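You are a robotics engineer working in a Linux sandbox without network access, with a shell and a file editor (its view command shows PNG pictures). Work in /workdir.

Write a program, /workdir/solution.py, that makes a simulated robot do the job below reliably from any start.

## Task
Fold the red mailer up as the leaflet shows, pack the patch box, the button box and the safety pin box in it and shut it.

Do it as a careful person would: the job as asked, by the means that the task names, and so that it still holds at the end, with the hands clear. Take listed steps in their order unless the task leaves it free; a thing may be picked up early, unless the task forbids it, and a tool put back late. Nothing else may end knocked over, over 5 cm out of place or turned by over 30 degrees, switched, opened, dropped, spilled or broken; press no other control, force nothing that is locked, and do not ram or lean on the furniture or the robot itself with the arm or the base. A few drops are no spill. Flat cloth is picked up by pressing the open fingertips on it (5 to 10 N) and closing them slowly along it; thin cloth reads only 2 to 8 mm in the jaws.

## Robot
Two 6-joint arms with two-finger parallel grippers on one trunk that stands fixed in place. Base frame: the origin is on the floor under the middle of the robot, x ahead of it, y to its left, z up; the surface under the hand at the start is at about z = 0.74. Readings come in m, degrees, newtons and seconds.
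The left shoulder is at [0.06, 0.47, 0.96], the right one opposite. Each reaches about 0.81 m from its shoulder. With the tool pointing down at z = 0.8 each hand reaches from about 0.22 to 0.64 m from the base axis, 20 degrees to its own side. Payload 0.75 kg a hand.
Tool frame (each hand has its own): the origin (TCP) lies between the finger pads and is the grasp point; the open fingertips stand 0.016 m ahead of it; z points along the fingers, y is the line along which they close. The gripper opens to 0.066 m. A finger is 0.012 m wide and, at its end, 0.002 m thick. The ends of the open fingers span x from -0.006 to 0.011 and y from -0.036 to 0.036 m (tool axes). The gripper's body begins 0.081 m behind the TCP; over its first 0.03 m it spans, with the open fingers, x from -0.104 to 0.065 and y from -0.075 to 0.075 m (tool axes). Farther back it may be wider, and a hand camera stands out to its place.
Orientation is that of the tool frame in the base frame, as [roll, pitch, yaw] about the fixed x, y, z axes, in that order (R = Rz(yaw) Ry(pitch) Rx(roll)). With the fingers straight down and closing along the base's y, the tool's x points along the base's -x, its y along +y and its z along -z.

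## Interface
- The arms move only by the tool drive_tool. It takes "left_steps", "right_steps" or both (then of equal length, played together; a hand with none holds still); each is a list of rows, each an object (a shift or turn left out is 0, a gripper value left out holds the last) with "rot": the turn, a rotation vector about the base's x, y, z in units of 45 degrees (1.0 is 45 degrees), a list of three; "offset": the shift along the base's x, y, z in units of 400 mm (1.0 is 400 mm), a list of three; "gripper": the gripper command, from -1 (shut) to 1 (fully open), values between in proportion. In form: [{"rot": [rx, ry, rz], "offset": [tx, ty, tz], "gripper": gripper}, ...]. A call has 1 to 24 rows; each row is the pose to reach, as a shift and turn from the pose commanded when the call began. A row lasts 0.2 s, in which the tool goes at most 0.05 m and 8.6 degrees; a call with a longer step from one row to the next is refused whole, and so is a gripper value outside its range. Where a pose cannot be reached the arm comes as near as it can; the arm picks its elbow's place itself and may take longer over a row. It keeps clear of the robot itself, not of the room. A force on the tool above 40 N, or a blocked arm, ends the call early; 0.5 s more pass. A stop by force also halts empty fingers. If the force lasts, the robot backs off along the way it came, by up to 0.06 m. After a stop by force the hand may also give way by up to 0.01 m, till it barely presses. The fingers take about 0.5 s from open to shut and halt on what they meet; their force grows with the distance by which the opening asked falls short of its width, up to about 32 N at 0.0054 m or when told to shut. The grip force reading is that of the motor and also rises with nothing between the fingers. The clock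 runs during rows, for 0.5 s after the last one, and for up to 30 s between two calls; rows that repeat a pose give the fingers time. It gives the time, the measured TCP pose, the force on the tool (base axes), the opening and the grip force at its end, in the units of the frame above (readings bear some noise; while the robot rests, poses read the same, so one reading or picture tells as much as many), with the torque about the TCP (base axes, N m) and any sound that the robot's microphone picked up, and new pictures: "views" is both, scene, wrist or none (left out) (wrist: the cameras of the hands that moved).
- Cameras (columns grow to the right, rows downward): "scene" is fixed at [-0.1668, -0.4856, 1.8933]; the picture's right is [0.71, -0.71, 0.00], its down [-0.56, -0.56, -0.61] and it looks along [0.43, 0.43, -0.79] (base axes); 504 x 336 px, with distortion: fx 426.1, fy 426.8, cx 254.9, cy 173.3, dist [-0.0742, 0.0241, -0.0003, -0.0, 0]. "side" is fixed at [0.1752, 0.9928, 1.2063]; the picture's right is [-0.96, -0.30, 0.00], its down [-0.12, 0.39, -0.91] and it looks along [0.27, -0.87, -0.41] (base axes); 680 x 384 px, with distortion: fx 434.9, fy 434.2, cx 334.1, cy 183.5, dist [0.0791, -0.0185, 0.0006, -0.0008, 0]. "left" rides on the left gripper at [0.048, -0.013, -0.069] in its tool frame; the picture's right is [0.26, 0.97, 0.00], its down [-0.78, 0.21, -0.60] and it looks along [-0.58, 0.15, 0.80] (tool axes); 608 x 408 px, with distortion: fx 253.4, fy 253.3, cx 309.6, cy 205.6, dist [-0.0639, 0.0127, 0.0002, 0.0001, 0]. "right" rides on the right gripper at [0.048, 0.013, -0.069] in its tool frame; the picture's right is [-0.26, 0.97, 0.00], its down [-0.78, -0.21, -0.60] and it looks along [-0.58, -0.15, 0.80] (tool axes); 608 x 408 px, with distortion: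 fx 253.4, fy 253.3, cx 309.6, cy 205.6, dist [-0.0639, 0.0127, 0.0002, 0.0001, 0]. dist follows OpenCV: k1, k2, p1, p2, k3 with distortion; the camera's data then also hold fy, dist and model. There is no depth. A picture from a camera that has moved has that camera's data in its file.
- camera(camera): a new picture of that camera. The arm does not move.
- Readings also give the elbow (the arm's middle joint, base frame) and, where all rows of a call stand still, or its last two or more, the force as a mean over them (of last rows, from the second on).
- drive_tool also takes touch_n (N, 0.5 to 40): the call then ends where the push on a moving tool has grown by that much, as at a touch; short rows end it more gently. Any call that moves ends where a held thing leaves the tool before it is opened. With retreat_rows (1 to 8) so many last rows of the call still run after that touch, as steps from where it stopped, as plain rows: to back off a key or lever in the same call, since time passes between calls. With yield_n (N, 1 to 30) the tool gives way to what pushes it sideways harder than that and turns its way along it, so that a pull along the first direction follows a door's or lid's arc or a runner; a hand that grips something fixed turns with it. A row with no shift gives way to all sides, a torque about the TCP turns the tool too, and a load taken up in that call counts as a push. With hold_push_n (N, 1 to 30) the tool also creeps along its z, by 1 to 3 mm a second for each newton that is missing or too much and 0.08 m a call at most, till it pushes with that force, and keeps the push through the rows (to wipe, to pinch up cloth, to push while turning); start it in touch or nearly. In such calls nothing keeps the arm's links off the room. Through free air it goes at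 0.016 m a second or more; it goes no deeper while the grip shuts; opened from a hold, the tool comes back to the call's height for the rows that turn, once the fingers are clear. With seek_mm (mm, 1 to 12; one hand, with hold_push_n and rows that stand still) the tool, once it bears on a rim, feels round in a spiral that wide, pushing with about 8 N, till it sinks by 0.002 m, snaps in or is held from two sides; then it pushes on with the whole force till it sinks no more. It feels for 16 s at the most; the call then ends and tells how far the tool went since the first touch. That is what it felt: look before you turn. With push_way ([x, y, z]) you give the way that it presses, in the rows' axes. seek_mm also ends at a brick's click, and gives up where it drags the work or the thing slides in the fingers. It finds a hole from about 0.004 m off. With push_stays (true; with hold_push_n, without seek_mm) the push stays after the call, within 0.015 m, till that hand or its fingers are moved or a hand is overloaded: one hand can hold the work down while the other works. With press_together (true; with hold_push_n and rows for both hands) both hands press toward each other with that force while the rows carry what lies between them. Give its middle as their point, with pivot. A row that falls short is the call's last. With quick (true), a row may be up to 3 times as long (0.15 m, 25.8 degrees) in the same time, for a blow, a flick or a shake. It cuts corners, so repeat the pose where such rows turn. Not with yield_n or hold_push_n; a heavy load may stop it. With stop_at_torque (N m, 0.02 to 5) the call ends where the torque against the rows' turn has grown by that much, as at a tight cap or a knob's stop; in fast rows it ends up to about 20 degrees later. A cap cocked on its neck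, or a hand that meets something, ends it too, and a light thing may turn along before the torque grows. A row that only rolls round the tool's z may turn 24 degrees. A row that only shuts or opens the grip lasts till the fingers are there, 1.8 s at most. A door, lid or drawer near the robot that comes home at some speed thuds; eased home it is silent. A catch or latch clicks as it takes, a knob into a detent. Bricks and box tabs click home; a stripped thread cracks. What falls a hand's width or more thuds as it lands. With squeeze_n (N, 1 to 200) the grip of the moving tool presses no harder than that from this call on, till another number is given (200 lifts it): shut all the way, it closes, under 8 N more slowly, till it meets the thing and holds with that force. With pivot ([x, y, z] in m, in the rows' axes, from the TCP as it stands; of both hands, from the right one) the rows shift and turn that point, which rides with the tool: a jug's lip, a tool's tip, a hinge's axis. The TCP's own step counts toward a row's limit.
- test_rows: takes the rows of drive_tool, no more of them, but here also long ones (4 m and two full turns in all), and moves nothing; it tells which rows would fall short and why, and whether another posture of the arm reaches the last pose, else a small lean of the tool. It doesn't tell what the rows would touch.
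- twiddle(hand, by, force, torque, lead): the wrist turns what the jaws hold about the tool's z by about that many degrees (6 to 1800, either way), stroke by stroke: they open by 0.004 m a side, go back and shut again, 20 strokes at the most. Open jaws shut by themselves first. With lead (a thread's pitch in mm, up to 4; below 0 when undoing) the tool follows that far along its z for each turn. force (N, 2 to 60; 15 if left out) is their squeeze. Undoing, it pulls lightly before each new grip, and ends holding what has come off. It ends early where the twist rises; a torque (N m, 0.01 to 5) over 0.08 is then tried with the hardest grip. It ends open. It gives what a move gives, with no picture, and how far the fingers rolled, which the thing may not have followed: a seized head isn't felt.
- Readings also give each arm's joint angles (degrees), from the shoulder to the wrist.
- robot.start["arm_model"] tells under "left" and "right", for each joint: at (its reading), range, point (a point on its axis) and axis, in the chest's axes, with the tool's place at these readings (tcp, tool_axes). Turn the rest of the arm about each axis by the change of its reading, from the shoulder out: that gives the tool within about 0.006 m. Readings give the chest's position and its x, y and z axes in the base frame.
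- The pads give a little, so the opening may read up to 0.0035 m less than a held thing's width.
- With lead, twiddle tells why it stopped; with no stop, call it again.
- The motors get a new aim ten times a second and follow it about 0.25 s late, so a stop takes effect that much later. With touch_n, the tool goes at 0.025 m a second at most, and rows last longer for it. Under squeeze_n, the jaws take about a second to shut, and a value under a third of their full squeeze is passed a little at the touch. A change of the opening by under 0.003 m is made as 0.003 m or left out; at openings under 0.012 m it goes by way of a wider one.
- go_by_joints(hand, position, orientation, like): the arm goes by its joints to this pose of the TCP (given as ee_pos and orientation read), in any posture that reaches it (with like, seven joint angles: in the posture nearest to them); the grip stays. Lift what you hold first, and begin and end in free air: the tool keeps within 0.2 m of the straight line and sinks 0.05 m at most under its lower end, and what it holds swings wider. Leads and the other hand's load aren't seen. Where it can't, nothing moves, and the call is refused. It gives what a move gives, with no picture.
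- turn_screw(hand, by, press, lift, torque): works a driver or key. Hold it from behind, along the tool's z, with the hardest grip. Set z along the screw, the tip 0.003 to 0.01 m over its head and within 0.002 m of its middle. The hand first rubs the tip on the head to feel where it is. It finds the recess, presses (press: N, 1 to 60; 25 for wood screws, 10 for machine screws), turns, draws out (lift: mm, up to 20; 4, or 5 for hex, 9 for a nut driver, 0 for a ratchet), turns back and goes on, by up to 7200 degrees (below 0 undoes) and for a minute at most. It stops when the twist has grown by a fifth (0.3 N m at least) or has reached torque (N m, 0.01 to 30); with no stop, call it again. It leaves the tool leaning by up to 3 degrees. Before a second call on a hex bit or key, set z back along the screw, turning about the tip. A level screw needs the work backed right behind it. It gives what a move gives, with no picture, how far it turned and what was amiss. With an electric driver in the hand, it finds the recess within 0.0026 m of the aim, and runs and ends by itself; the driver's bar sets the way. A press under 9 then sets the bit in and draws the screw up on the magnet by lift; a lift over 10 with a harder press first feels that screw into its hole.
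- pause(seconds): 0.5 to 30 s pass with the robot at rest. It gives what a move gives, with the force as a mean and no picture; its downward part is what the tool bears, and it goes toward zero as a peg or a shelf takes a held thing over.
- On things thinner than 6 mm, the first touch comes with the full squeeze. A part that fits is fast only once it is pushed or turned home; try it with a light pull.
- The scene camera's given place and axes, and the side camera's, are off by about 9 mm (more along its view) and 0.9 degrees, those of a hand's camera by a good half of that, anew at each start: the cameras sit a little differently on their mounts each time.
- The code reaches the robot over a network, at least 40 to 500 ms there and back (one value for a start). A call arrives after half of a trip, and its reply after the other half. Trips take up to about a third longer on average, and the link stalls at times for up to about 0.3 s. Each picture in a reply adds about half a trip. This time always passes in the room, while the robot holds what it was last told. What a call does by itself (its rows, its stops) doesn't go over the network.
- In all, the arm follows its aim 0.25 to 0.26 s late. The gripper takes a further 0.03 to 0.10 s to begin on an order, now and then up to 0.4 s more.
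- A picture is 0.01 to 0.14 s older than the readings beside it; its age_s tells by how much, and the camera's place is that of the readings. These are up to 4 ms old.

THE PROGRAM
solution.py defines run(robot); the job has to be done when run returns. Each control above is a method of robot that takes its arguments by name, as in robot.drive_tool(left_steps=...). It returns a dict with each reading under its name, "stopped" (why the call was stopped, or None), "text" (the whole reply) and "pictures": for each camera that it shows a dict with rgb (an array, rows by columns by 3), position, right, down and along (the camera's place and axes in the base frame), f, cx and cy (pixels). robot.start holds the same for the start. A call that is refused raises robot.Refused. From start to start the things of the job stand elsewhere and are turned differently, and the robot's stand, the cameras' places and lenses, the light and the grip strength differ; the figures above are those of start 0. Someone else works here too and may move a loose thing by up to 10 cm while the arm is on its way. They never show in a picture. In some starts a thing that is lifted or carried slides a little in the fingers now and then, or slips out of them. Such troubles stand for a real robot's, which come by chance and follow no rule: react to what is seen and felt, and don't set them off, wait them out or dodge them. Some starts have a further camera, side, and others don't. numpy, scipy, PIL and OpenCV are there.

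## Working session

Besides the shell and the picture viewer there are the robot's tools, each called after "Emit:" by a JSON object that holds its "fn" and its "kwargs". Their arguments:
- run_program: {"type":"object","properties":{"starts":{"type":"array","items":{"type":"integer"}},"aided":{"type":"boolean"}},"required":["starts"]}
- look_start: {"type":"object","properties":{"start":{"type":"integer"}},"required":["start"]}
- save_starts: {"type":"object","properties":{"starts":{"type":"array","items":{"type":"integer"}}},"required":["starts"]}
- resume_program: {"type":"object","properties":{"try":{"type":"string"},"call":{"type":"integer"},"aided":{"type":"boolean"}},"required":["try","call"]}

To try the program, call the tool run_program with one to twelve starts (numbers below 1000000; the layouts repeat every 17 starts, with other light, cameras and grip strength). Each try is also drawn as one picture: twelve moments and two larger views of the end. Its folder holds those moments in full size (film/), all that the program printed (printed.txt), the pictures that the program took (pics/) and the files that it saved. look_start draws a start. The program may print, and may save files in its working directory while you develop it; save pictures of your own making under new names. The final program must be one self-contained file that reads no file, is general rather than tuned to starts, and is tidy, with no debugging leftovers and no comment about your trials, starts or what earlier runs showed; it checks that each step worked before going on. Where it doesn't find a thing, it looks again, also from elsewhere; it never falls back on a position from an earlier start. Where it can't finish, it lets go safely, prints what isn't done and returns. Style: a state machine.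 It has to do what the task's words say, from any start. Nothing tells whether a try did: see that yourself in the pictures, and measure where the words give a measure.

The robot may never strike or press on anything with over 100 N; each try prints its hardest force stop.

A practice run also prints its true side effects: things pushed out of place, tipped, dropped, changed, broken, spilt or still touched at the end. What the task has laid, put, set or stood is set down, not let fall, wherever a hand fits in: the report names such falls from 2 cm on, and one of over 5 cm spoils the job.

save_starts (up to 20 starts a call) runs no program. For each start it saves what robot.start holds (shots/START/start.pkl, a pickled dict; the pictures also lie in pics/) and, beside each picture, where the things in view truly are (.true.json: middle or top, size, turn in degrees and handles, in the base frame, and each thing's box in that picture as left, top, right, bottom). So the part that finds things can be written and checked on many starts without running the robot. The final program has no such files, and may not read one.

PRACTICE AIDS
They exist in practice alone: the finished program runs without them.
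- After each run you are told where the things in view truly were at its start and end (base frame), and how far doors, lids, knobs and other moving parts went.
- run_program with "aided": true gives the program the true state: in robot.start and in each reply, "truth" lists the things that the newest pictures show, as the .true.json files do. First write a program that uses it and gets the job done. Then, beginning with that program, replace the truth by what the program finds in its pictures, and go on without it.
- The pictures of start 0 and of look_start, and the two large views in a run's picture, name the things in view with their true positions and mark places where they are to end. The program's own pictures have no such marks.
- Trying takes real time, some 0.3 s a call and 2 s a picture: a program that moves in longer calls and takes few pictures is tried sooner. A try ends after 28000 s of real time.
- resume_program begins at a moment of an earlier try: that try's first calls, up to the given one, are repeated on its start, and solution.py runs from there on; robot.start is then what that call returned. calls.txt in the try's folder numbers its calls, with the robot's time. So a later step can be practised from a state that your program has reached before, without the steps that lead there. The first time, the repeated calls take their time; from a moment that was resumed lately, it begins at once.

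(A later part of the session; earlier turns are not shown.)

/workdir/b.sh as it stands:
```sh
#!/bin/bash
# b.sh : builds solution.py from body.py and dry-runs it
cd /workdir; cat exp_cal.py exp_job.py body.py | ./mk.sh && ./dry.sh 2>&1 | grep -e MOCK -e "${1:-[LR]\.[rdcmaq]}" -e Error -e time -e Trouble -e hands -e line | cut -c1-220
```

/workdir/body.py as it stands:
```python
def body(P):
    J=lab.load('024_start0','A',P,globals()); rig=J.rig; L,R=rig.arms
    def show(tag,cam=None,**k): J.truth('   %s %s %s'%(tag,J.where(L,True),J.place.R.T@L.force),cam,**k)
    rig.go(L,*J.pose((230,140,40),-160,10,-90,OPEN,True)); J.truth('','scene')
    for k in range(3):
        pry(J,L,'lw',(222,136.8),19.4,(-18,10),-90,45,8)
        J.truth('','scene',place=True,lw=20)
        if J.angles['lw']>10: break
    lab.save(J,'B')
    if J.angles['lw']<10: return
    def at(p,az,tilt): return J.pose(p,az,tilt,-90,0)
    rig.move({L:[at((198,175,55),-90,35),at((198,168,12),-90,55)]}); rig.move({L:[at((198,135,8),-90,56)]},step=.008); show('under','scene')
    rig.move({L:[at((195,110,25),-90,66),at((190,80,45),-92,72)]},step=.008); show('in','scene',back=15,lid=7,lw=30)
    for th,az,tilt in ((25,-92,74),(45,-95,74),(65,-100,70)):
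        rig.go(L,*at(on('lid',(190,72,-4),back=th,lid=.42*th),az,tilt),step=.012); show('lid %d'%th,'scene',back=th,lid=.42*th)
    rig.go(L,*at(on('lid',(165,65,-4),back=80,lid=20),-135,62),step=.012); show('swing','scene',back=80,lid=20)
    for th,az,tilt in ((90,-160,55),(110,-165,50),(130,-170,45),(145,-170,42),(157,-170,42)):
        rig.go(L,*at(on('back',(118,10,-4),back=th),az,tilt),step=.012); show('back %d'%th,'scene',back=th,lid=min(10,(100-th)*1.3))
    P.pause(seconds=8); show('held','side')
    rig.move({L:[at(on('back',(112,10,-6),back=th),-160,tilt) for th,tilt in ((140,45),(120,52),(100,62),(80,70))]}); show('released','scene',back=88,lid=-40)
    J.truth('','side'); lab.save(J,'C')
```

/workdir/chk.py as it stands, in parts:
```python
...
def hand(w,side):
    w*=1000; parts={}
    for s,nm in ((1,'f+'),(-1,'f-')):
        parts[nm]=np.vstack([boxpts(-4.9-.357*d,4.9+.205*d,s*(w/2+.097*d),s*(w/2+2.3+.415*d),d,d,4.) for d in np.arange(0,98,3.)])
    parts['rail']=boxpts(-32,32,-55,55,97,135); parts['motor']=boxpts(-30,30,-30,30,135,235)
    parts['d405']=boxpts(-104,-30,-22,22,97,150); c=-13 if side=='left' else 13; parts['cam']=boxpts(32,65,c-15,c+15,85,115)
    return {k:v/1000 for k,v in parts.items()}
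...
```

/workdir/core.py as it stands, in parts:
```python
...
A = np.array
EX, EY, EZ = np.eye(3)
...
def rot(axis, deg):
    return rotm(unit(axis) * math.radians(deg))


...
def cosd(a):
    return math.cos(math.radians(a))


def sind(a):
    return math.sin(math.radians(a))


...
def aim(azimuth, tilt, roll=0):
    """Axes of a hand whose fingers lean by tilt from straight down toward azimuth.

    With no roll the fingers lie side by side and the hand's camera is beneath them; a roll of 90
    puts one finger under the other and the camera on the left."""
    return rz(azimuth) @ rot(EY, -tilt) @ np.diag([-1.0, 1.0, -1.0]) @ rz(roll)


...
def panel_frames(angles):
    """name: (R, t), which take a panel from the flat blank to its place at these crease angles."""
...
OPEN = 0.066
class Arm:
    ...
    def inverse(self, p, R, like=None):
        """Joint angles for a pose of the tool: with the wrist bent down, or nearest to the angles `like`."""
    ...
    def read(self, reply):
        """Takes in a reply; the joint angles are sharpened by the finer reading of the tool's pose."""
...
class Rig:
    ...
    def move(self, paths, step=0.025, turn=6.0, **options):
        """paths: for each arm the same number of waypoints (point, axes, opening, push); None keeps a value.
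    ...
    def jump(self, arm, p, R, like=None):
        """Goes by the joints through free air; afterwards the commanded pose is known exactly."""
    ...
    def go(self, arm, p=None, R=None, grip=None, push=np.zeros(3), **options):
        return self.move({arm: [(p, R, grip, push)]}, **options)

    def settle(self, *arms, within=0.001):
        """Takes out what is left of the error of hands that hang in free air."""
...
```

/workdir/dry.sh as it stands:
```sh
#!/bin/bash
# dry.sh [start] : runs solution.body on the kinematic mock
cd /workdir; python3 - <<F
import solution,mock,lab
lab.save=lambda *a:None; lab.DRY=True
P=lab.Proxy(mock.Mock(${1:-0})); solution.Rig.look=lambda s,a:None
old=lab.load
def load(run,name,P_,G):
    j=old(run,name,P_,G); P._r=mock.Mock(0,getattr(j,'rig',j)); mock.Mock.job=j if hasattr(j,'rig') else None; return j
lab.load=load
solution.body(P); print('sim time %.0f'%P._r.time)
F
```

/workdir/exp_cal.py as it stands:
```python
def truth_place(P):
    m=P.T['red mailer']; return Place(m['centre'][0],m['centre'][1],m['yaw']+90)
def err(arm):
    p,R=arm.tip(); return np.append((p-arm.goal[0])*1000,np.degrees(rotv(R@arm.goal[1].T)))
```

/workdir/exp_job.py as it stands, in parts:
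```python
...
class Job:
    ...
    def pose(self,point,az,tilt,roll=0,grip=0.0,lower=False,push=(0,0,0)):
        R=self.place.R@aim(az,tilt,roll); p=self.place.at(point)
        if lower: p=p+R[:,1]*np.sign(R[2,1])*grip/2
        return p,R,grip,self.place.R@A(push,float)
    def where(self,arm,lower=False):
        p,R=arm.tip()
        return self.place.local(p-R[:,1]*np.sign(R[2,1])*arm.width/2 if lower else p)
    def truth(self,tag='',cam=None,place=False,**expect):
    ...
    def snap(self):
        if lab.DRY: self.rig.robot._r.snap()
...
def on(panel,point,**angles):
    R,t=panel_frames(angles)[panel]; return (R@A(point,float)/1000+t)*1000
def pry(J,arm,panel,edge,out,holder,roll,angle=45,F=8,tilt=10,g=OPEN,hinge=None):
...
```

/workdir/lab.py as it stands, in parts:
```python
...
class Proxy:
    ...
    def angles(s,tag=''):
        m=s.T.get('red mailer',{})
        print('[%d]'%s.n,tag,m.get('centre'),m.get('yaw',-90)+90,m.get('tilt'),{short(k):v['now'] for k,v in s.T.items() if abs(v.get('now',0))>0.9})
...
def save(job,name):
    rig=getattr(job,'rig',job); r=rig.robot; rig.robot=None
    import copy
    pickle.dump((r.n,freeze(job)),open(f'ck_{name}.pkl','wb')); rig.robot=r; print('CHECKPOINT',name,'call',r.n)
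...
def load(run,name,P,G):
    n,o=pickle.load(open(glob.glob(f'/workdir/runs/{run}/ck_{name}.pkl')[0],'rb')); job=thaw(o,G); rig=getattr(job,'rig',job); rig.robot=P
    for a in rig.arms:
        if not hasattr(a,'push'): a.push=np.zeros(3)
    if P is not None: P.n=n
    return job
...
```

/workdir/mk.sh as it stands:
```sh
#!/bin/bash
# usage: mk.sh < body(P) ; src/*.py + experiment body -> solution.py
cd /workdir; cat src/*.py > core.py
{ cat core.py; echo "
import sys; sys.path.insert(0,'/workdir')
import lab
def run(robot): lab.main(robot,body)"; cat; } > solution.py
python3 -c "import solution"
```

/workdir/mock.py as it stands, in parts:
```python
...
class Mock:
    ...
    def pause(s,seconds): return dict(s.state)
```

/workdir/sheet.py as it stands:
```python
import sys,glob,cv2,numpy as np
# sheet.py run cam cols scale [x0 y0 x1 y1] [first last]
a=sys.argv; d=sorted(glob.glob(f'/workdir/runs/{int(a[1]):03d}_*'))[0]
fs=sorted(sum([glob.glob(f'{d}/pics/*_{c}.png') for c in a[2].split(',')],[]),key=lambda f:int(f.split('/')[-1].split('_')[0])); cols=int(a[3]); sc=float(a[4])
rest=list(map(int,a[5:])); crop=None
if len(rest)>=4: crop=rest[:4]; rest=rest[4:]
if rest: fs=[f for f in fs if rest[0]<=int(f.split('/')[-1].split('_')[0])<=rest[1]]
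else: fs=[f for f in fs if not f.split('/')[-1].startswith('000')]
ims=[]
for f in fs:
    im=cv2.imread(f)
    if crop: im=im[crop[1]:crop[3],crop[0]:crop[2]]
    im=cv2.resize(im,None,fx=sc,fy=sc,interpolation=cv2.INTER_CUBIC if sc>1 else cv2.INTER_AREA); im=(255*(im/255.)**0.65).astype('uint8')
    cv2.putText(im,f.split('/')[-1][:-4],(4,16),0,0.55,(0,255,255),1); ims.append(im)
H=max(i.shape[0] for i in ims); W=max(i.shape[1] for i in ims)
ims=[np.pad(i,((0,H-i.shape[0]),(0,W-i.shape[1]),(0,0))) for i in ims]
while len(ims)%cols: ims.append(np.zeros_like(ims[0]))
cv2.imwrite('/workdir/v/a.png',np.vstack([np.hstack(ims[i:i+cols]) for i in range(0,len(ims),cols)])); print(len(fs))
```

Emit:
{"fn": "resume_program", "kwargs": {"try": "024_start0", "call": 125, "aided": true}}

```text
start 0: the program ran to its end; ended at 268 s after 42 calls; force stops 0; side effects: kit box is still touched; picture: runs/026_start0/film.png
truly, at the start (base frame, m): red mailer middle [0.361, 0.286, 0.741], turned -74.0 degrees; patch box middle [0.398, -0.048, 0.748], turned -84.0 degrees; red mailer inside top [0.365, 0.287, 0.743], turned -74.0 degrees; button box middle [0.298, -0.054, 0.748], turned -105.0 degrees; safety pin box middle [0.476, -0.035, 0.748], turned -108.0 degrees; red mailer front wall middle [0.27, 0.26, 0.741], turned to 0.0 degrees (shut 90.0, open 0.0); red mailer right front ear middle [0.304, 0.143, 0.741], turned to -0.0 degrees (shut 90.0, open 0.0); red mailer right outer wall middle [0.398, 0.156, 0.741], turned to -0.0 degrees (shut 90.0, open 0.0); red mailer back wall middle [0.453, 0.312, 0.741], turned to -0.0 degrees (shut 90.0, open 0.0); red mailer right inner wall middle [0.42, 0.08, 0.741], turned to 0.0 degrees (shut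 90.0, open 0.0); red mailer right wall top middle [0.409, 0.118, 0.741], turned to 0.0 degrees (shut 90.0, open 0.0); red mailer left front ear middle [0.237, 0.377, 0.741], turned to -0.0 degrees (shut 90.0, open 0.0); red mailer right back ear middle [0.485, 0.195, 0.741], turned to 0.0 degrees (shut 90.0, open 0.0); red mailer left outer wall middle [0.324, 0.416, 0.741], turned to -0.0 degrees (shut 90.0, open 0.0); red mailer left back ear middle [0.418, 0.428, 0.741], turned to 0.0 degrees (shut 90.0, open 0.0); red mailer left wall top middle [0.313, 0.454, 0.741], turned to 0.0 degrees (shut 90.0, open 0.0)
truly, at the end (base frame, m): red mailer middle [0.407, 0.149, 0.741], turned -63.0 degrees; patch box middle [0.508, -0.232, 0.748], turned 180.0 degrees; red mailer inside top [0.41, 0.15, 0.743], turned -63.0 degrees; button box middle [0.51, -0.157, 0.748], turned -180.0 degrees; safety pin box middle [0.509, -0.307, 0.748], turned -180.0 degrees; red mailer back wall middle [0.492, 0.192, 0.742], turned to 0.0 degrees (shut 90.0, open 0.0); red mailer front wall middle [0.322, 0.105, 0.742], turned to 0.0 degrees (shut 90.0, open 0.0); red mailer right outer wall middle [0.469, 0.029, 0.742], turned to 0.0 degrees (shut 90.0, open 0.0); red mailer right front ear middle [0.379, -0.002, 0.742], turned to 0.0 degrees (shut 90.0, open 0.0); red mailer lid middle [0.575, 0.235, 0.742], turned to -0.0 degrees (shut 90.0, open 0.0); red mailer left back ear middle [0.435, 0.3, 0.742], turned to 0.0 degrees (shut 90.0, open 0.0); red mailer right wall top middle [0.487, -0.007, 0.742], turned to -0.0 degrees (shut 90.0, open 0.0); red mailer left lid wing middle [0.527, 0.328, 0.762], turned to 50.1 degrees (shut 90.0, open 0.0); red mailer right back ear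 middle [0.546, 0.084, 0.742], turned to 0.0 degrees (shut 90.0, open 0.0); red mailer left outer wall middle [0.345, 0.269, 0.742], turned to -0.0 degrees (shut 90.0, open 0.0); red mailer right inner wall middle [0.505, -0.042, 0.742], turned to 0.0 degrees (shut 90.0, open 0.0)
truly, parts that move: red mailer front wall turns from 90 (shut) to 0 (open) degrees: 0 at the start, 0 to 0 on the way, 0 at the end; red mailer right front ear turns from 90 (shut) to 0 (open) degrees: -0 at the start, -0 to -0 on the way, 0 at the end; red mailer right outer wall turns from 90 (shut) to 0 (open) degrees: -0 at the start, -0 to -0 on the way, 0 at the end; red mailer back wall turns from 90 (shut) to 0 (open) degrees: -0 at the start, -0 to 3.2 on the way, 0 at the end; red mailer right inner wall turns from 90 (shut) to 0 (open) degrees: 0 at the start, 0 to 0 on the way, 0 at the end; red mailer right wall top turns from 90 (shut) to 0 (open) degrees: 0 at the start, 0 to 0 on the way, -0 at the end; red mailer left front ear turns from 90 (shut) to 0 (open) degrees: -0 at the start, -0 to -0 on the way, 0 at the end; red mailer right back ear turns from 90 (shut) to 0 (open) degrees: 0 at the start, 0 to 0 on the way, 0 at the end
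```

```bash
cd /workdir && cat $(ls -d runs/* | tail -1)/out.txt; python3 sheet.py 26 scene 4 1.4 130 60 350 240
```

```text
[127]  at [ 0. -0.  1.] yaw -0 tilt 0 
[129]    down [224.8 138.4   0. ] [ 0.4 -0.8  1.7] at [ 0. -0.  1.] yaw -0 tilt 0 
[130]    push [222.3 138.5  -0.4] [12.7  4.6  6.9] at [-1.  0.  1.] yaw +1 tilt 0 
[131]    lift [206.6 114.9  31.9] [-0.6  0.8 -2. ] at [-1. -0.  1.] yaw -0 tilt 0 
[132]    free [231.5 125.3  38.3] [-4.6  3.3  1.4] at [-1. -0.  1.] yaw -0 tilt 0 
[133]  at [-1. -0.  1.] yaw -0 tilt 0 
[135]    down [225.2 138.5   0.4] [0.4 0.  1.2] at [0. 0. 1.] yaw -0 tilt 0 
[136]    push [223.4 138.8   0.1] [13.1  4.7  1.7] at [0. 0. 1.] yaw +1 tilt 0 
[137]    lift [222.5 126.6  36.1] [ 7.2  6.5 -0.7] at [0. 0. 1.] yaw -0 tilt 0 lid=5 lw=32
[138]    free [231.2 125.3  39. ] [-4.1  2.7 -0.3] at [0. 0. 1.] yaw -0 tilt 0 lw=11
[139]  at [0. 0. 1.] yaw -0 tilt 0 lw=11
CHECKPOINT B call 139
[142]    under [205.  142.   11.1] [-6.9 14.8 18.1] at [ 2. -1.  1.] yaw -1 tilt 0 lw=14
[144]    in [191.2  81.4  44.3] [-2.   3.3  1.1] at [ 3. -3.  1.] yaw -2 tilt 0 lid=0.6 lw=88
[146]    lid 25 [176.5  73.6  60.6] [ 4.1 -0.7 -2.8] at [ 3. -2.  1.] yaw -2 tilt 0 back=3.2 lid=1.4 lw=97
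[148]    lid 45 [139.4  72.6 100.5] [ 1.5 -0.4 -2.9] at [ 3. -2.  1.] yaw -2 tilt 0 lw=50
[150]    lid 65 [ 91.5  72.1 124.6] [ 3.3 -1.4 -2.4] at [ 3. -2.  1.] yaw -2 tilt 0 lw=50
[152]    swing [ 71.1  64.1 107.3] [-2.2  2.2  1.5] at [ 3. -2.  1.] yaw -2 tilt 0 lw=50
[154]    back 90 [65.1  9.3 61.1] [-4.2  4.2  0.7] at [ 3. -2.  1.] yaw -2 tilt 0 lw=50
[156]    back 110 [43.4 10.8 58.4] [ 2.5 -3.  -2.1] at [ 3. -2.  1.] yaw -2 tilt 0 lw=50
[158]    back 130 [24.8 10.8 49.9] [ 2.9 -2.8 -2.1] at [ 3. -2.  1.] yaw -2 tilt 0 
[160]    back 145 [13.8  9.7 39.8] [ 3.4 -4.3 -2. ] at [ 3. -2.  1.] yaw -2 tilt 0 
[162]    back 157 [ 5.9  9.7 30.2] [ 0.8 -1.4  1.1] at [ 3. -2.  1.] yaw -2 tilt 0 
[164]    held [ 5.9  9.7 30.2] [ 0.8 -1.4  1.1] at [ 3. -2.  1.] yaw -2 tilt 0 
[166]    released [76.4  9.7 54. ] [-4.2  3.6  1.9] at [ 3. -2.  1.] yaw -2 tilt 0 lw=50
[167]  at [ 3. -2.  1.] yaw -2 tilt 0 lw=50
CHECKPOINT C call 167
real time 112 s
15
```

```bash
cd /workdir && cat >> exp_job.py <<'E'
def lever(J,arm,panel,edge,out,roll,lean=0,angle=36,N=16,S=9,wait=4,steps=1):
    rig=J.rig; n=A([cosd(out),sind(out),0]); R0=rot(n,lean)@aim(out+180,1.7,roll); z=2.05+4.9*sind(abs(lean))
    def at(gap,up=0,a=0,N=0,grip=OPEN):
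        Rp,t=panel_frames({panel:a})[panel]; p=A([*edge,z+up])+n*(gap-33)
        return J.place.at((Rp@p/1000+t)*1000),J.place.R@Rp@R0,grip,-EZ*N
    def show(tag): J.truth('   %s %s %s w=%.1f'%(tag,J.where(arm,True),J.place.R.T@arm.force,arm.width*1000))
    rig.go(arm,*at(4,30)); rig.go(arm,*at(4,5),step=.01); rig.settle(arm); rig.move({arm:[at(4),at(4,N=N)]},step=.005); show('down')
    rig.move({arm:[at(2,N=N,grip=.054)]*3},squeeze_n=S); show('shut')
    for k in range(steps):
        rig.move({arm:[at(2,0,a,N,.054) for a in angle*(k+np.linspace(0,1,4)[1:])/steps]},turn=3); show('lift')
    rig.robot.pause(seconds=wait)
    rig.move({arm:[at(2,0,angle,N/2,OPEN),at(4,3,angle),at(4,30,angle)]},squeeze_n=200); show('free')
E
python3 - <<'E'
b=open('/workdir/body.py').read()
i=b.index("    rig.go(L,*J.pose((230"); j=b.index("    lab.save(J,'B')")
b=b[:i]+"""    rig.go(L,*J.pose((200,160,60),-90,10,-90,OPEN,True)); J.truth('','scene')
    lever(J,L,'lw',(200,151),90,-90,-22,steps=3)
    J.truth('','scene',place=True,lw=20)
"""+b[j:]
i=b.index("    rig.move({L:[at((198,175,55)"); j=b.index("    for th,az,tilt in ((25")
b=b[:i]+"""    rig.move({L:[at((198,150,70),-90,0),at((198,175,55),-90,35),at((198,168,12),-90,52)]}); rig.move({L:[at((198,160,6),-90,54),at((198,128,6),-90,55)]},step=.008); show('under','scene')
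    rig.move({L:[at((197,122,25),-90,64)]},step=.008); show('up','scene')
    rig.move({L:[at((195,112,42),-90,74)]},step=.008); show('up','scene')
    rig.move({L:[at((188,78,50),-92,78)]},step=.008); show('in','scene',back=15,lid=7,lw=30)
    if not lab.DRY and J.angles['back']<5: return
"""+b[j:]
open('/workdir/body.py','w').write(b)
E
./b.sh 'L\.[rdcmaq]'
```

```text
      ~ drive R.f+:base=0 R.f-:base=0 R.d405:lid=3 R.d405:tuck=1 L.q2=67
sim time 52
```

Emit:
{"fn": "resume_program", "kwargs": {"try": "024_start0", "call": 125, "aided": true}}

```text
start 0: the program ran to its end; ended at 237 s after 22 calls; force stops 0; side effects: kit box is still touched; kit box left dust is still touched; picture: runs/027_start0/film.png
truly, at the start (base frame, m): red mailer middle [0.361, 0.286, 0.741], turned -74.0 degrees; patch box middle [0.398, -0.048, 0.748], turned -84.0 degrees; red mailer inside top [0.365, 0.287, 0.743], turned -74.0 degrees; button box middle [0.298, -0.054, 0.748], turned -105.0 degrees; safety pin box middle [0.476, -0.035, 0.748], turned -108.0 degrees; red mailer front wall middle [0.27, 0.26, 0.741], turned to 0.0 degrees (shut 90.0, open 0.0); red mailer right front ear middle [0.304, 0.143, 0.741], turned to -0.0 degrees (shut 90.0, open 0.0); red mailer right outer wall middle [0.398, 0.156, 0.741], turned to -0.0 degrees (shut 90.0, open 0.0); red mailer back wall middle [0.453, 0.312, 0.741], turned to -0.0 degrees (shut 90.0, open 0.0); red mailer right inner wall middle [0.42, 0.08, 0.741], turned to 0.0 degrees (shut 90.0, open 0.0); red mailer right wall top middle [0.409, 0.118, 0.741], turned to 0.0 degrees (shut 90.0, open 0.0); red mailer left front ear middle [0.237, 0.377, 0.741], turned to -0.0 degrees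 (shut 90.0, open 0.0); red mailer right back ear middle [0.485, 0.195, 0.741], turned to 0.0 degrees (shut 90.0, open 0.0); red mailer left outer wall middle [0.324, 0.416, 0.741], turned to -0.0 degrees (shut 90.0, open 0.0); red mailer left back ear middle [0.418, 0.428, 0.741], turned to 0.0 degrees (shut 90.0, open 0.0); red mailer left wall top middle [0.313, 0.454, 0.741], turned to 0.0 degrees (shut 90.0, open 0.0)
truly, at the end (base frame, m): red mailer middle [0.405, 0.149, 0.741], turned -62.0 degrees; patch box middle [0.508, -0.232, 0.748], turned 180.0 degrees; red mailer inside top [0.409, 0.151, 0.743], turned -62.0 degrees; button box middle [0.51, -0.157, 0.748], turned -180.0 degrees; safety pin box middle [0.509, -0.307, 0.748], turned -180.0 degrees; red mailer left lid wing middle [0.528, 0.313, 0.781], turned to 92.8 degrees (shut 90.0, open 0.0); red mailer front wall middle [0.322, 0.104, 0.742], turned to 0.0 degrees (shut 90.0, open 0.0); red mailer right outer wall middle [0.469, 0.031, 0.742], turned to 0.0 degrees (shut 90.0, open 0.0); red mailer right front ear middle [0.38, -0.002, 0.742], turned to 0.0 degrees (shut 90.0, open 0.0); red mailer lid middle [0.571, 0.239, 0.754], turned to 2.8 degrees (shut 90.0, open 0.0); red mailer left back ear middle [0.43, 0.301, 0.744], turned to 0.0 degrees (shut 90.0, open 0.0); red mailer right wall top middle [0.488, -0.004, 0.742], turned to -0.0 degrees (shut 90.0, open 0.0); red mailer tuck flap middle [0.65, 0.282, 0.765], turned to 0.0 degrees (shut 90.0, open 0.0); red mailer back wall middle [0.489, 0.195, 0.744], turned to 4.3 degrees (shut 90.0, open 0.0); red mailer right back ear middle [0.546, 0.087, 0.744], turned to 0.0 degrees (shut 90.0, open 0.0); red mailer right inner wall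 middle [0.507, -0.039, 0.742], turned to 0.0 degrees (shut 90.0, open 0.0)
truly, parts that move: red mailer front wall turns from 90 (shut) to 0 (open) degrees: 0 at the start, 0 to 0 on the way, 0 at the end; red mailer right front ear turns from 90 (shut) to 0 (open) degrees: -0 at the start, -0 to -0 on the way, 0 at the end; red mailer right outer wall turns from 90 (shut) to 0 (open) degrees: -0 at the start, -0 to -0 on the way, 0 at the end; red mailer back wall turns from 90 (shut) to 0 (open) degrees: -0 at the start, -0 to 6.1 on the way, 4.3 at the end; red mailer right inner wall turns from 90 (shut) to 0 (open) degrees: 0 at the start, 0 to 0 on the way, 0 at the end; red mailer right wall top turns from 90 (shut) to 0 (open) degrees: 0 at the start, 0 to 0 on the way, -0 at the end; red mailer left front ear turns from 90 (shut) to 0 (open) degrees: -0 at the start, -0 to -0 on the way, 0 at the end; red mailer right back ear turns from 90 (shut) to 0 (open) degrees: 0 at the start, 0 to 0 on the way, 0 at the end
```

```bash
cd /workdir && cat $(ls -d runs/* | tail -1)/out.txt; python3 sheet.py 27 scene 4 1.4 130 60 350 240
```

```text
[127]  at [ 0. -0.  1.] yaw -0 tilt 0 
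[131]    down [199.8 156.    1.6] [ 2.5 -2.5 19.4] w=64.7 at [ 0. -0.  1.] yaw -0 tilt 0 
[132]    shut [199.4 151.    1.9] [-2.4  4.5 15.6] w=59.8 at [ 0. -0.  1.] yaw +1 tilt 0 
[133]    lift [200.1  90.6   4.7] [-2.2  4.1 15.1] w=59.8 at [ 0. -0.  1.] yaw +1 tilt 0 lw=12
[134]    lift [199.9  89.6   5.3] [-1.7  4.1 15.9] w=59.8 at [ 0. -0.  1.] yaw +1 tilt 0 lw=24
[135]    lift [199.7  88.5   5.7] [-3.7  4.9 17.9] w=59.8 at [ 0. -0.  1.] yaw +1 tilt 0 lw=36
[137]    free [198.8  68.2  28.9] [-1.6  5.   0.8] w=65.8 at [ 0. -0.  1.] yaw -0 tilt 0 lw=16
[138]  at [ 0. -0.  1.] yaw -0 tilt 0 lw=16
CHECKPOINT B call 138
[141]    under [205.8 134.8   8.4] [-5.8 14.5 20.7] at [ 1. -1.  1.] yaw -1 tilt 0 lw=22
[143]    up [200.7 125.3  26.1] [1.7 4.1 4.6] at [ 1. -1.  1.] yaw -1 tilt 0 back=2.1 lid=0.7 lw=34
[145]    up [201.1 115.7  46.1] [-2.9  8.1 10.5] at [ 1. -1.  1.] yaw -1 tilt 0 back=6 lid=1.3 lw=45
[147]    in [195.3  81.8  53.8] [-2.6  8.   8.3] at [ 1. -1.  1.] yaw -1 tilt 0 back=4.3 lid=2.8 lw=93
real time 61 s
6
```

```bash
cd /workdir && sed -i "s/boxpts(-32,32,-55,55,97,135)/boxpts(-32,32,-77,77,97,127)/" chk.py
cat >> exp_job.py <<'E'
def carried(J,panel,pose,**angles):
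    "a pose given on the flat blank, carried along with the panel"
    Rp,t=panel_frames(angles)[panel]; pl=J.place; M=pl.R@Rp@pl.R.T
    return (pl.t+pl.R@t+M@(pose[0]-pl.t),M@pose[1],*pose[2:])
E
cat > body.py <<'E'
def body(P):
    J=lab.load('024_start0','A',P,globals()); rig=J.rig; L,R=rig.arms
    def show(tag,cam=None,**k): J.truth('   %s %s %s'%(tag,J.where(L,True),J.place.R.T@L.force),cam,**k)
    rig.go(L,*J.pose((200,160,60),-90,10,-90,OPEN,True)); J.truth('','scene')
    lever(J,L,'lw',(200,151),90,-90,-30,55)
    J.truth('','scene',place=True,lw=30)
    lab.save(J,'B')
    def at(p,az,tilt): return J.pose(p,az,tilt,-90,OPEN,True)
    rig.move({L:[at((190,150,80),-90,0),at((165,165,50),-95,40),at((162,160,25),-95,60)]}); rig.move({L:[at((162,150,8),-95,62),at((158,100,4),-95,62)]},step=.008); show('under','scene')
    rig.move({L:[at((157,97,16),-95,68)]},step=.006); show('up','scene',back=7)
    def fork(th,Y=72,tilt=78): return carried(J,'back',at((156,Y,-3),-95,tilt),back=th)
    rig.move({L:[fork(16,72,72)]},step=.006); show('in','scene',back=16)
    if not lab.DRY and J.angles['back']<8: return
    for th in (40,70,98):
        rig.move({L:[fork(t,72,min(72+t/4,88)) for t in (th-15,th)]},step=.015); show('fork %d'%th,'scene',back=th)
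    P.pause(seconds=4)
    rig.move({L:[fork(80,72,88),fork(60,72,88),fork(50,72,86),fork(50,175,86)]}); show('out','scene',back=55,lid=5)
    lab.save(J,'C')
    def at(p,az,tilt): return J.pose(p,az,tilt,-90,0)
    rig.move({L:[at((150,165,70),-110,65),at((135,90,45),-135,62),at(on('back',(118,50,-9),back=55),-145,64)]}); show('behind','scene')
    for th,az,tilt,Y in ((90,-160,55,30),(110,-165,50,20),(130,-170,45,20),(145,-170,42,20),(157,-170,42,20)):
        rig.go(L,*at(on('back',(118,Y,-4),back=th),az,tilt),step=.012); show('back %d'%th,'scene',back=th,lid=min(5,(100-th)*1.3))
    P.pause(seconds=8); show('held','side')
    rig.move({L:[at(on('back',(112,20,-6),back=th),-160,tilt) for th,tilt in ((140,45),(120,52),(100,58),(80,62))]}); show('released','scene',back=88,lid=-40)
    J.truth('','side'); lab.save(J,'D')
E
./b.sh 'L\.[rdcmaq]'
```

```text
      ~ drive L.f-:back=0 L.f-:lid=0 L.f-:lw=0 L.rail-table=-7 L.rail:back=0 L.rail:lid=0 R.f+:base=0 R.f-:base=0 L.q2=65
      ~ drive L.f-:back=0 L.f-:lid=0 L.rail-table=1 L.rail:back=0 L.rail:lid=2 R.f+:base=0 R.f-:base=0 L.q2=66
      ~ drive R.f+:base=0 R.f-:base=0 L.q2=66
      ~ drive L.rail-table=11 R.f+:base=0 R.f-:base=0
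      ~ drive L.f+:lw=0 L.rail-table=11 R.f+:base=0 R.f-:base=0
      ~ drive L.f+:lw=0 L.rail-table=6 R.f+:base=0 R.f-:base=0
      ~ drive L.f+:lid=0 L.f+:lw=0 L.rail-table=7 R.f+:base=0 R.f-:base=0 L.q5=122
      ~ drive L.f+:lw=0 R.f+:base=0 R.f-:base=0 L.q5=128
  File "<stdin>", line 8, in <module>
  File "/workdir/solution.py", line 664, in body
  File "/workdir/solution.py", line 513, in move
    raise Trouble(f'the {arm.side} hand cannot reach {pose[0].round(3)}')
solution.Trouble: the left hand cannot reach [0.4 0.2 0.8]
```

```bash
cd /workdir && cat >> exp_job.py <<'E'
def flipped(arm,pose):
    q=arm.inverse(pose[0]-pose[1][:,2]*.016,pose[1])*[1,1,1,1,-1,1]+[0,0,0,180,0,180]; return (q+180)%360-180
E
python3 - <<'E'
b=open('/workdir/body.py').read()
b=b.replace("90,-90,-30,55)","90,-90,-22,38,wait=2)")
i=b.index("    rig.move({L:[at((190,150,80)"); j=b.index("    rig.move({L:[at((157,97,16)")
b=b[:i]+"""    rig.go(L,*J.pose((190,130,110),-90,0,-90,OPEN)); P0=at((195,175,90),-90,58); rig.jump(L,*P0[:2],flipped(L,P0)); print(L.q)
    rig.move({L:[at((198,165,20),-90,60),at((198,160,5),-90,60),at((198,135,5),-90,61),at((198,125,28),-90,62),at((198,104,42),-90,62)]},step=.01); show('bend','scene')
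    rig.move({L:[at((190,150,25),-90,62),at((162,150,8),-95,62)]}); rig.move({L:[at((158,100,4),-95,62)]},step=.008); show('under','scene',lw=38)
"""+b[j:]
open('/workdir/body.py','w').write(b)
E
./b.sh 'L\.[rdcmaq]'
```

```text
      ~ jump R.f+:base=0 R.f-:base=0 L.q6=1
      ~ drive L.rail-table=11 R.f+:base=0 R.f-:base=0
      ~ drive L.f+:lw=0 L.rail-table=11 R.f+:base=0 R.f-:base=0
      ~ drive L.f+:lw=0 L.rail-table=6 R.f+:base=0 R.f-:base=0
      ~ drive L.f+:lid=0 L.f+:lw=0 L.rail-table=7 R.f+:base=0 R.f-:base=0
      ~ drive L.rail:lid=0 L.rail:tuck=0 L.rail:lw=0 R.f+:base=0 R.f-:base=0 L.q5=121
      ~ drive L.f+:back=0 L.f+:lid=0 L.f-:lid=0 L.f-:lw=0 L.rail:lid=0 L.rail:tuck=0 L.rail:lw=0 L.motor:lid=0 L.motor:tuck=0 L.motor:lw=0 L.d405:lid=0 L.d405:tuck=8 L.cam:lid=1 L.cam:lw=0 L.arm:tuck=2 R.f+:base=0 R.f-:b
      ~ drive L.f+:back=0 L.f-:back=0 L.f-:lid=0 R.f+:base=0 R.f-:base=0 L.q5=136
      ~ drive L.f+:back=0 L.f-:back=0 L.f-:lid=0 R.f+:base=0 R.f-:base=0 L.q5=141
      ~ drive L.f+:back=0 L.f-:back=0 L.rail:lid=4 R.f+:base=0 R.f-:base=0 R.d405:lid=5 L.q5=142
      ~ drive L.f+:back=0 L.f-:back=0 L.rail:lid=2 L.rail:tuck=5 R.f+:base=0 R.f-:base=0 R.d405:lid=0 R.d405:tuck=8 L.q5=142
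      ~ drive R.f+:base=0 R.f-:base=0 R.d405:lid=3 R.d405:tuck=1 L.q5=141
sim time 62
```

```bash
cd /workdir && cp body.py body_keep.py && python3 - <<'E'
b=open('/workdir/body.py').read()
b=b.replace("""    rig.move({L:[at((150,165,70),-110,65),at((135,90,45),-135,62),at(on('back',(118,50,-9),back=55),-145,64)]}); show('behind','scene')""",
"""    J.snap()
    for w in [at((135,90,45),-135,62),at(on('back',(118,50,-9),back=55),-145,64)]: rig.move({L:[w]}); J.snap()""")
open('/workdir/body.py','w').write(b)
E
./b.sh 'L\.[rdcmaq]' | tail -8; cp body_keep.py body.py
```

```text
      ~ drive L.rail:lid=0 L.rail:tuck=0 L.rail:lw=0 R.f+:base=0 R.f-:base=0 L.q5=121
      ~ drive L.f+:back=0 L.f+:lid=0 L.f-:lid=0 L.f-:lw=0 L.rail:lid=0 L.rail:tuck=0 L.rail:lw=0 L.motor:lid=0 L.motor:tuck=0 L.motor:lw=0 L.d405:lid=0 L.d405:tuck=8 L.cam:lid=1 L.cam:lw=0 L.arm:tuck=2 R.f+:base=0 R.f-:b
      ~ drive L.f+:back=0 L.f-:back=0 L.f-:lid=0 R.f+:base=0 R.f-:base=0 L.q5=136
      ~ drive L.f+:back=0 L.f-:back=0 L.f-:lid=0 R.f+:base=0 R.f-:base=0 L.q5=141
      ~ drive L.f+:back=0 L.f-:back=0 L.rail:lid=4 R.f+:base=0 R.f-:base=0 R.d405:lid=5 L.q5=142
      ~ drive L.f+:back=0 L.f-:back=0 L.rail:lid=2 L.rail:tuck=5 R.f+:base=0 R.f-:base=0 R.d405:lid=0 R.d405:tuck=8 L.q5=142
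      ~ drive R.f+:base=0 R.f-:base=0 R.d405:lid=3 R.d405:tuck=1 L.q5=141
sim time 63
```

View /workdir/v/a.png

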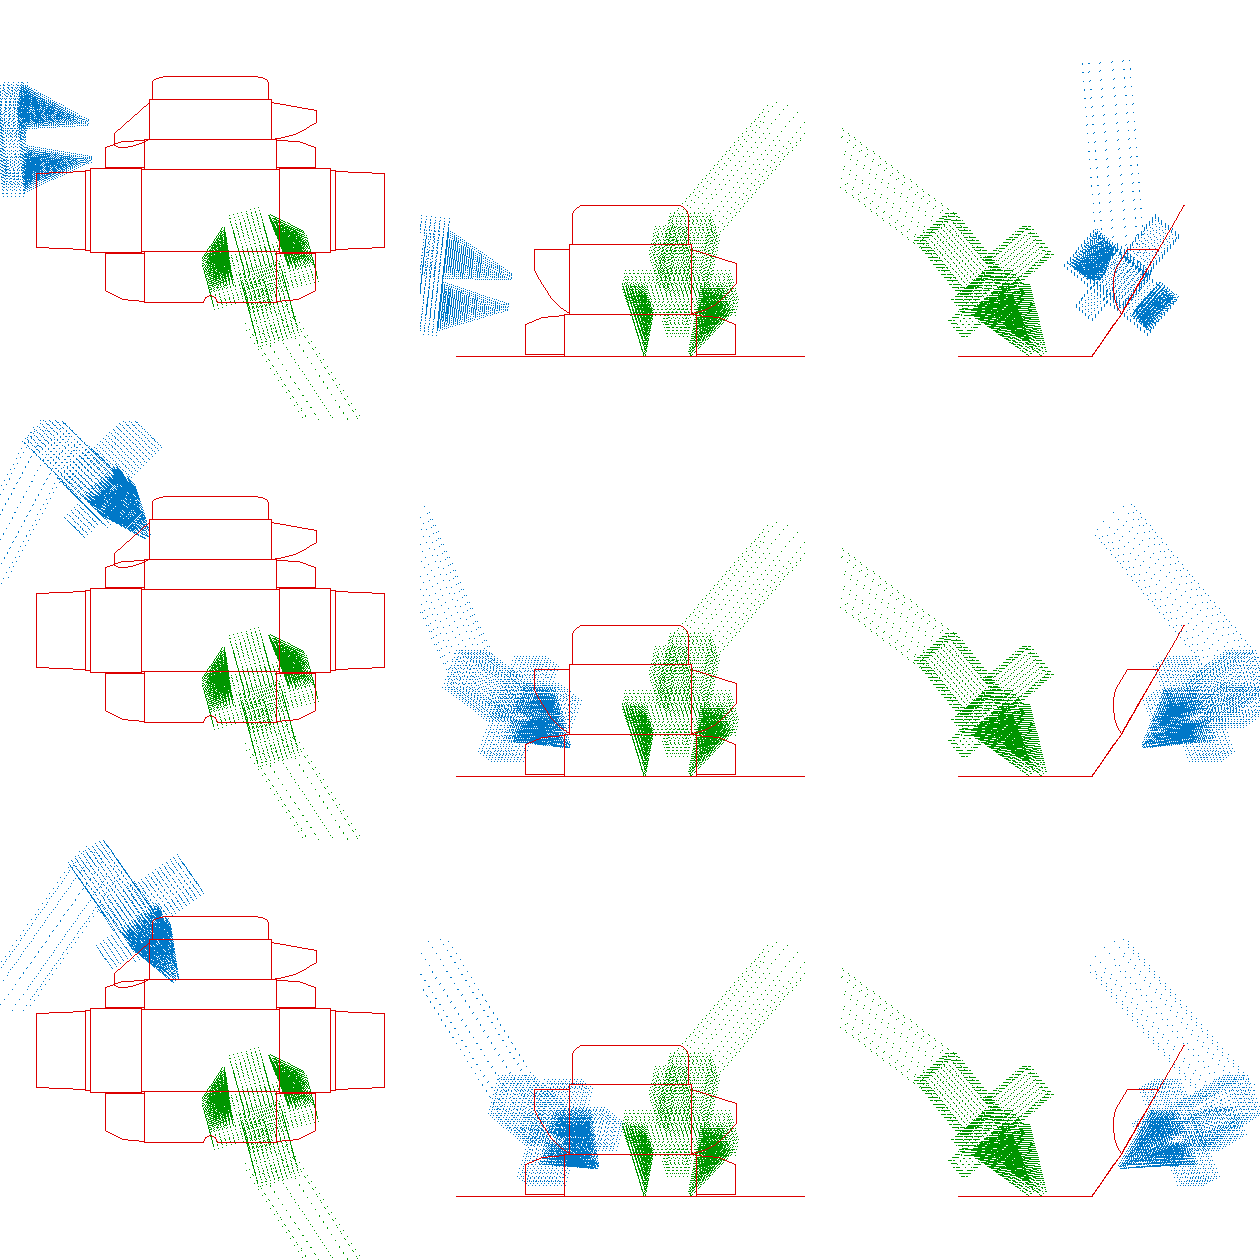

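```bash
cd /workdir; ls
```

```text
__pycache__
b.sh
body.py
body_keep.py
chk.py
core.py
dev.py
dry.sh
exp_cal.py
exp_job.py
kin.py
lab.py
lib0.py
mk.sh
mock.py
pics
probe.py
runs
sheet.py
shots
solution.py
src
start0
t1.py
t10.py
t11.py
t12.py
t2.py
t3.py
t4.py
t5.py
t6.py
t7.py
t8.py
t9.py
up.py
v
vis.py
```

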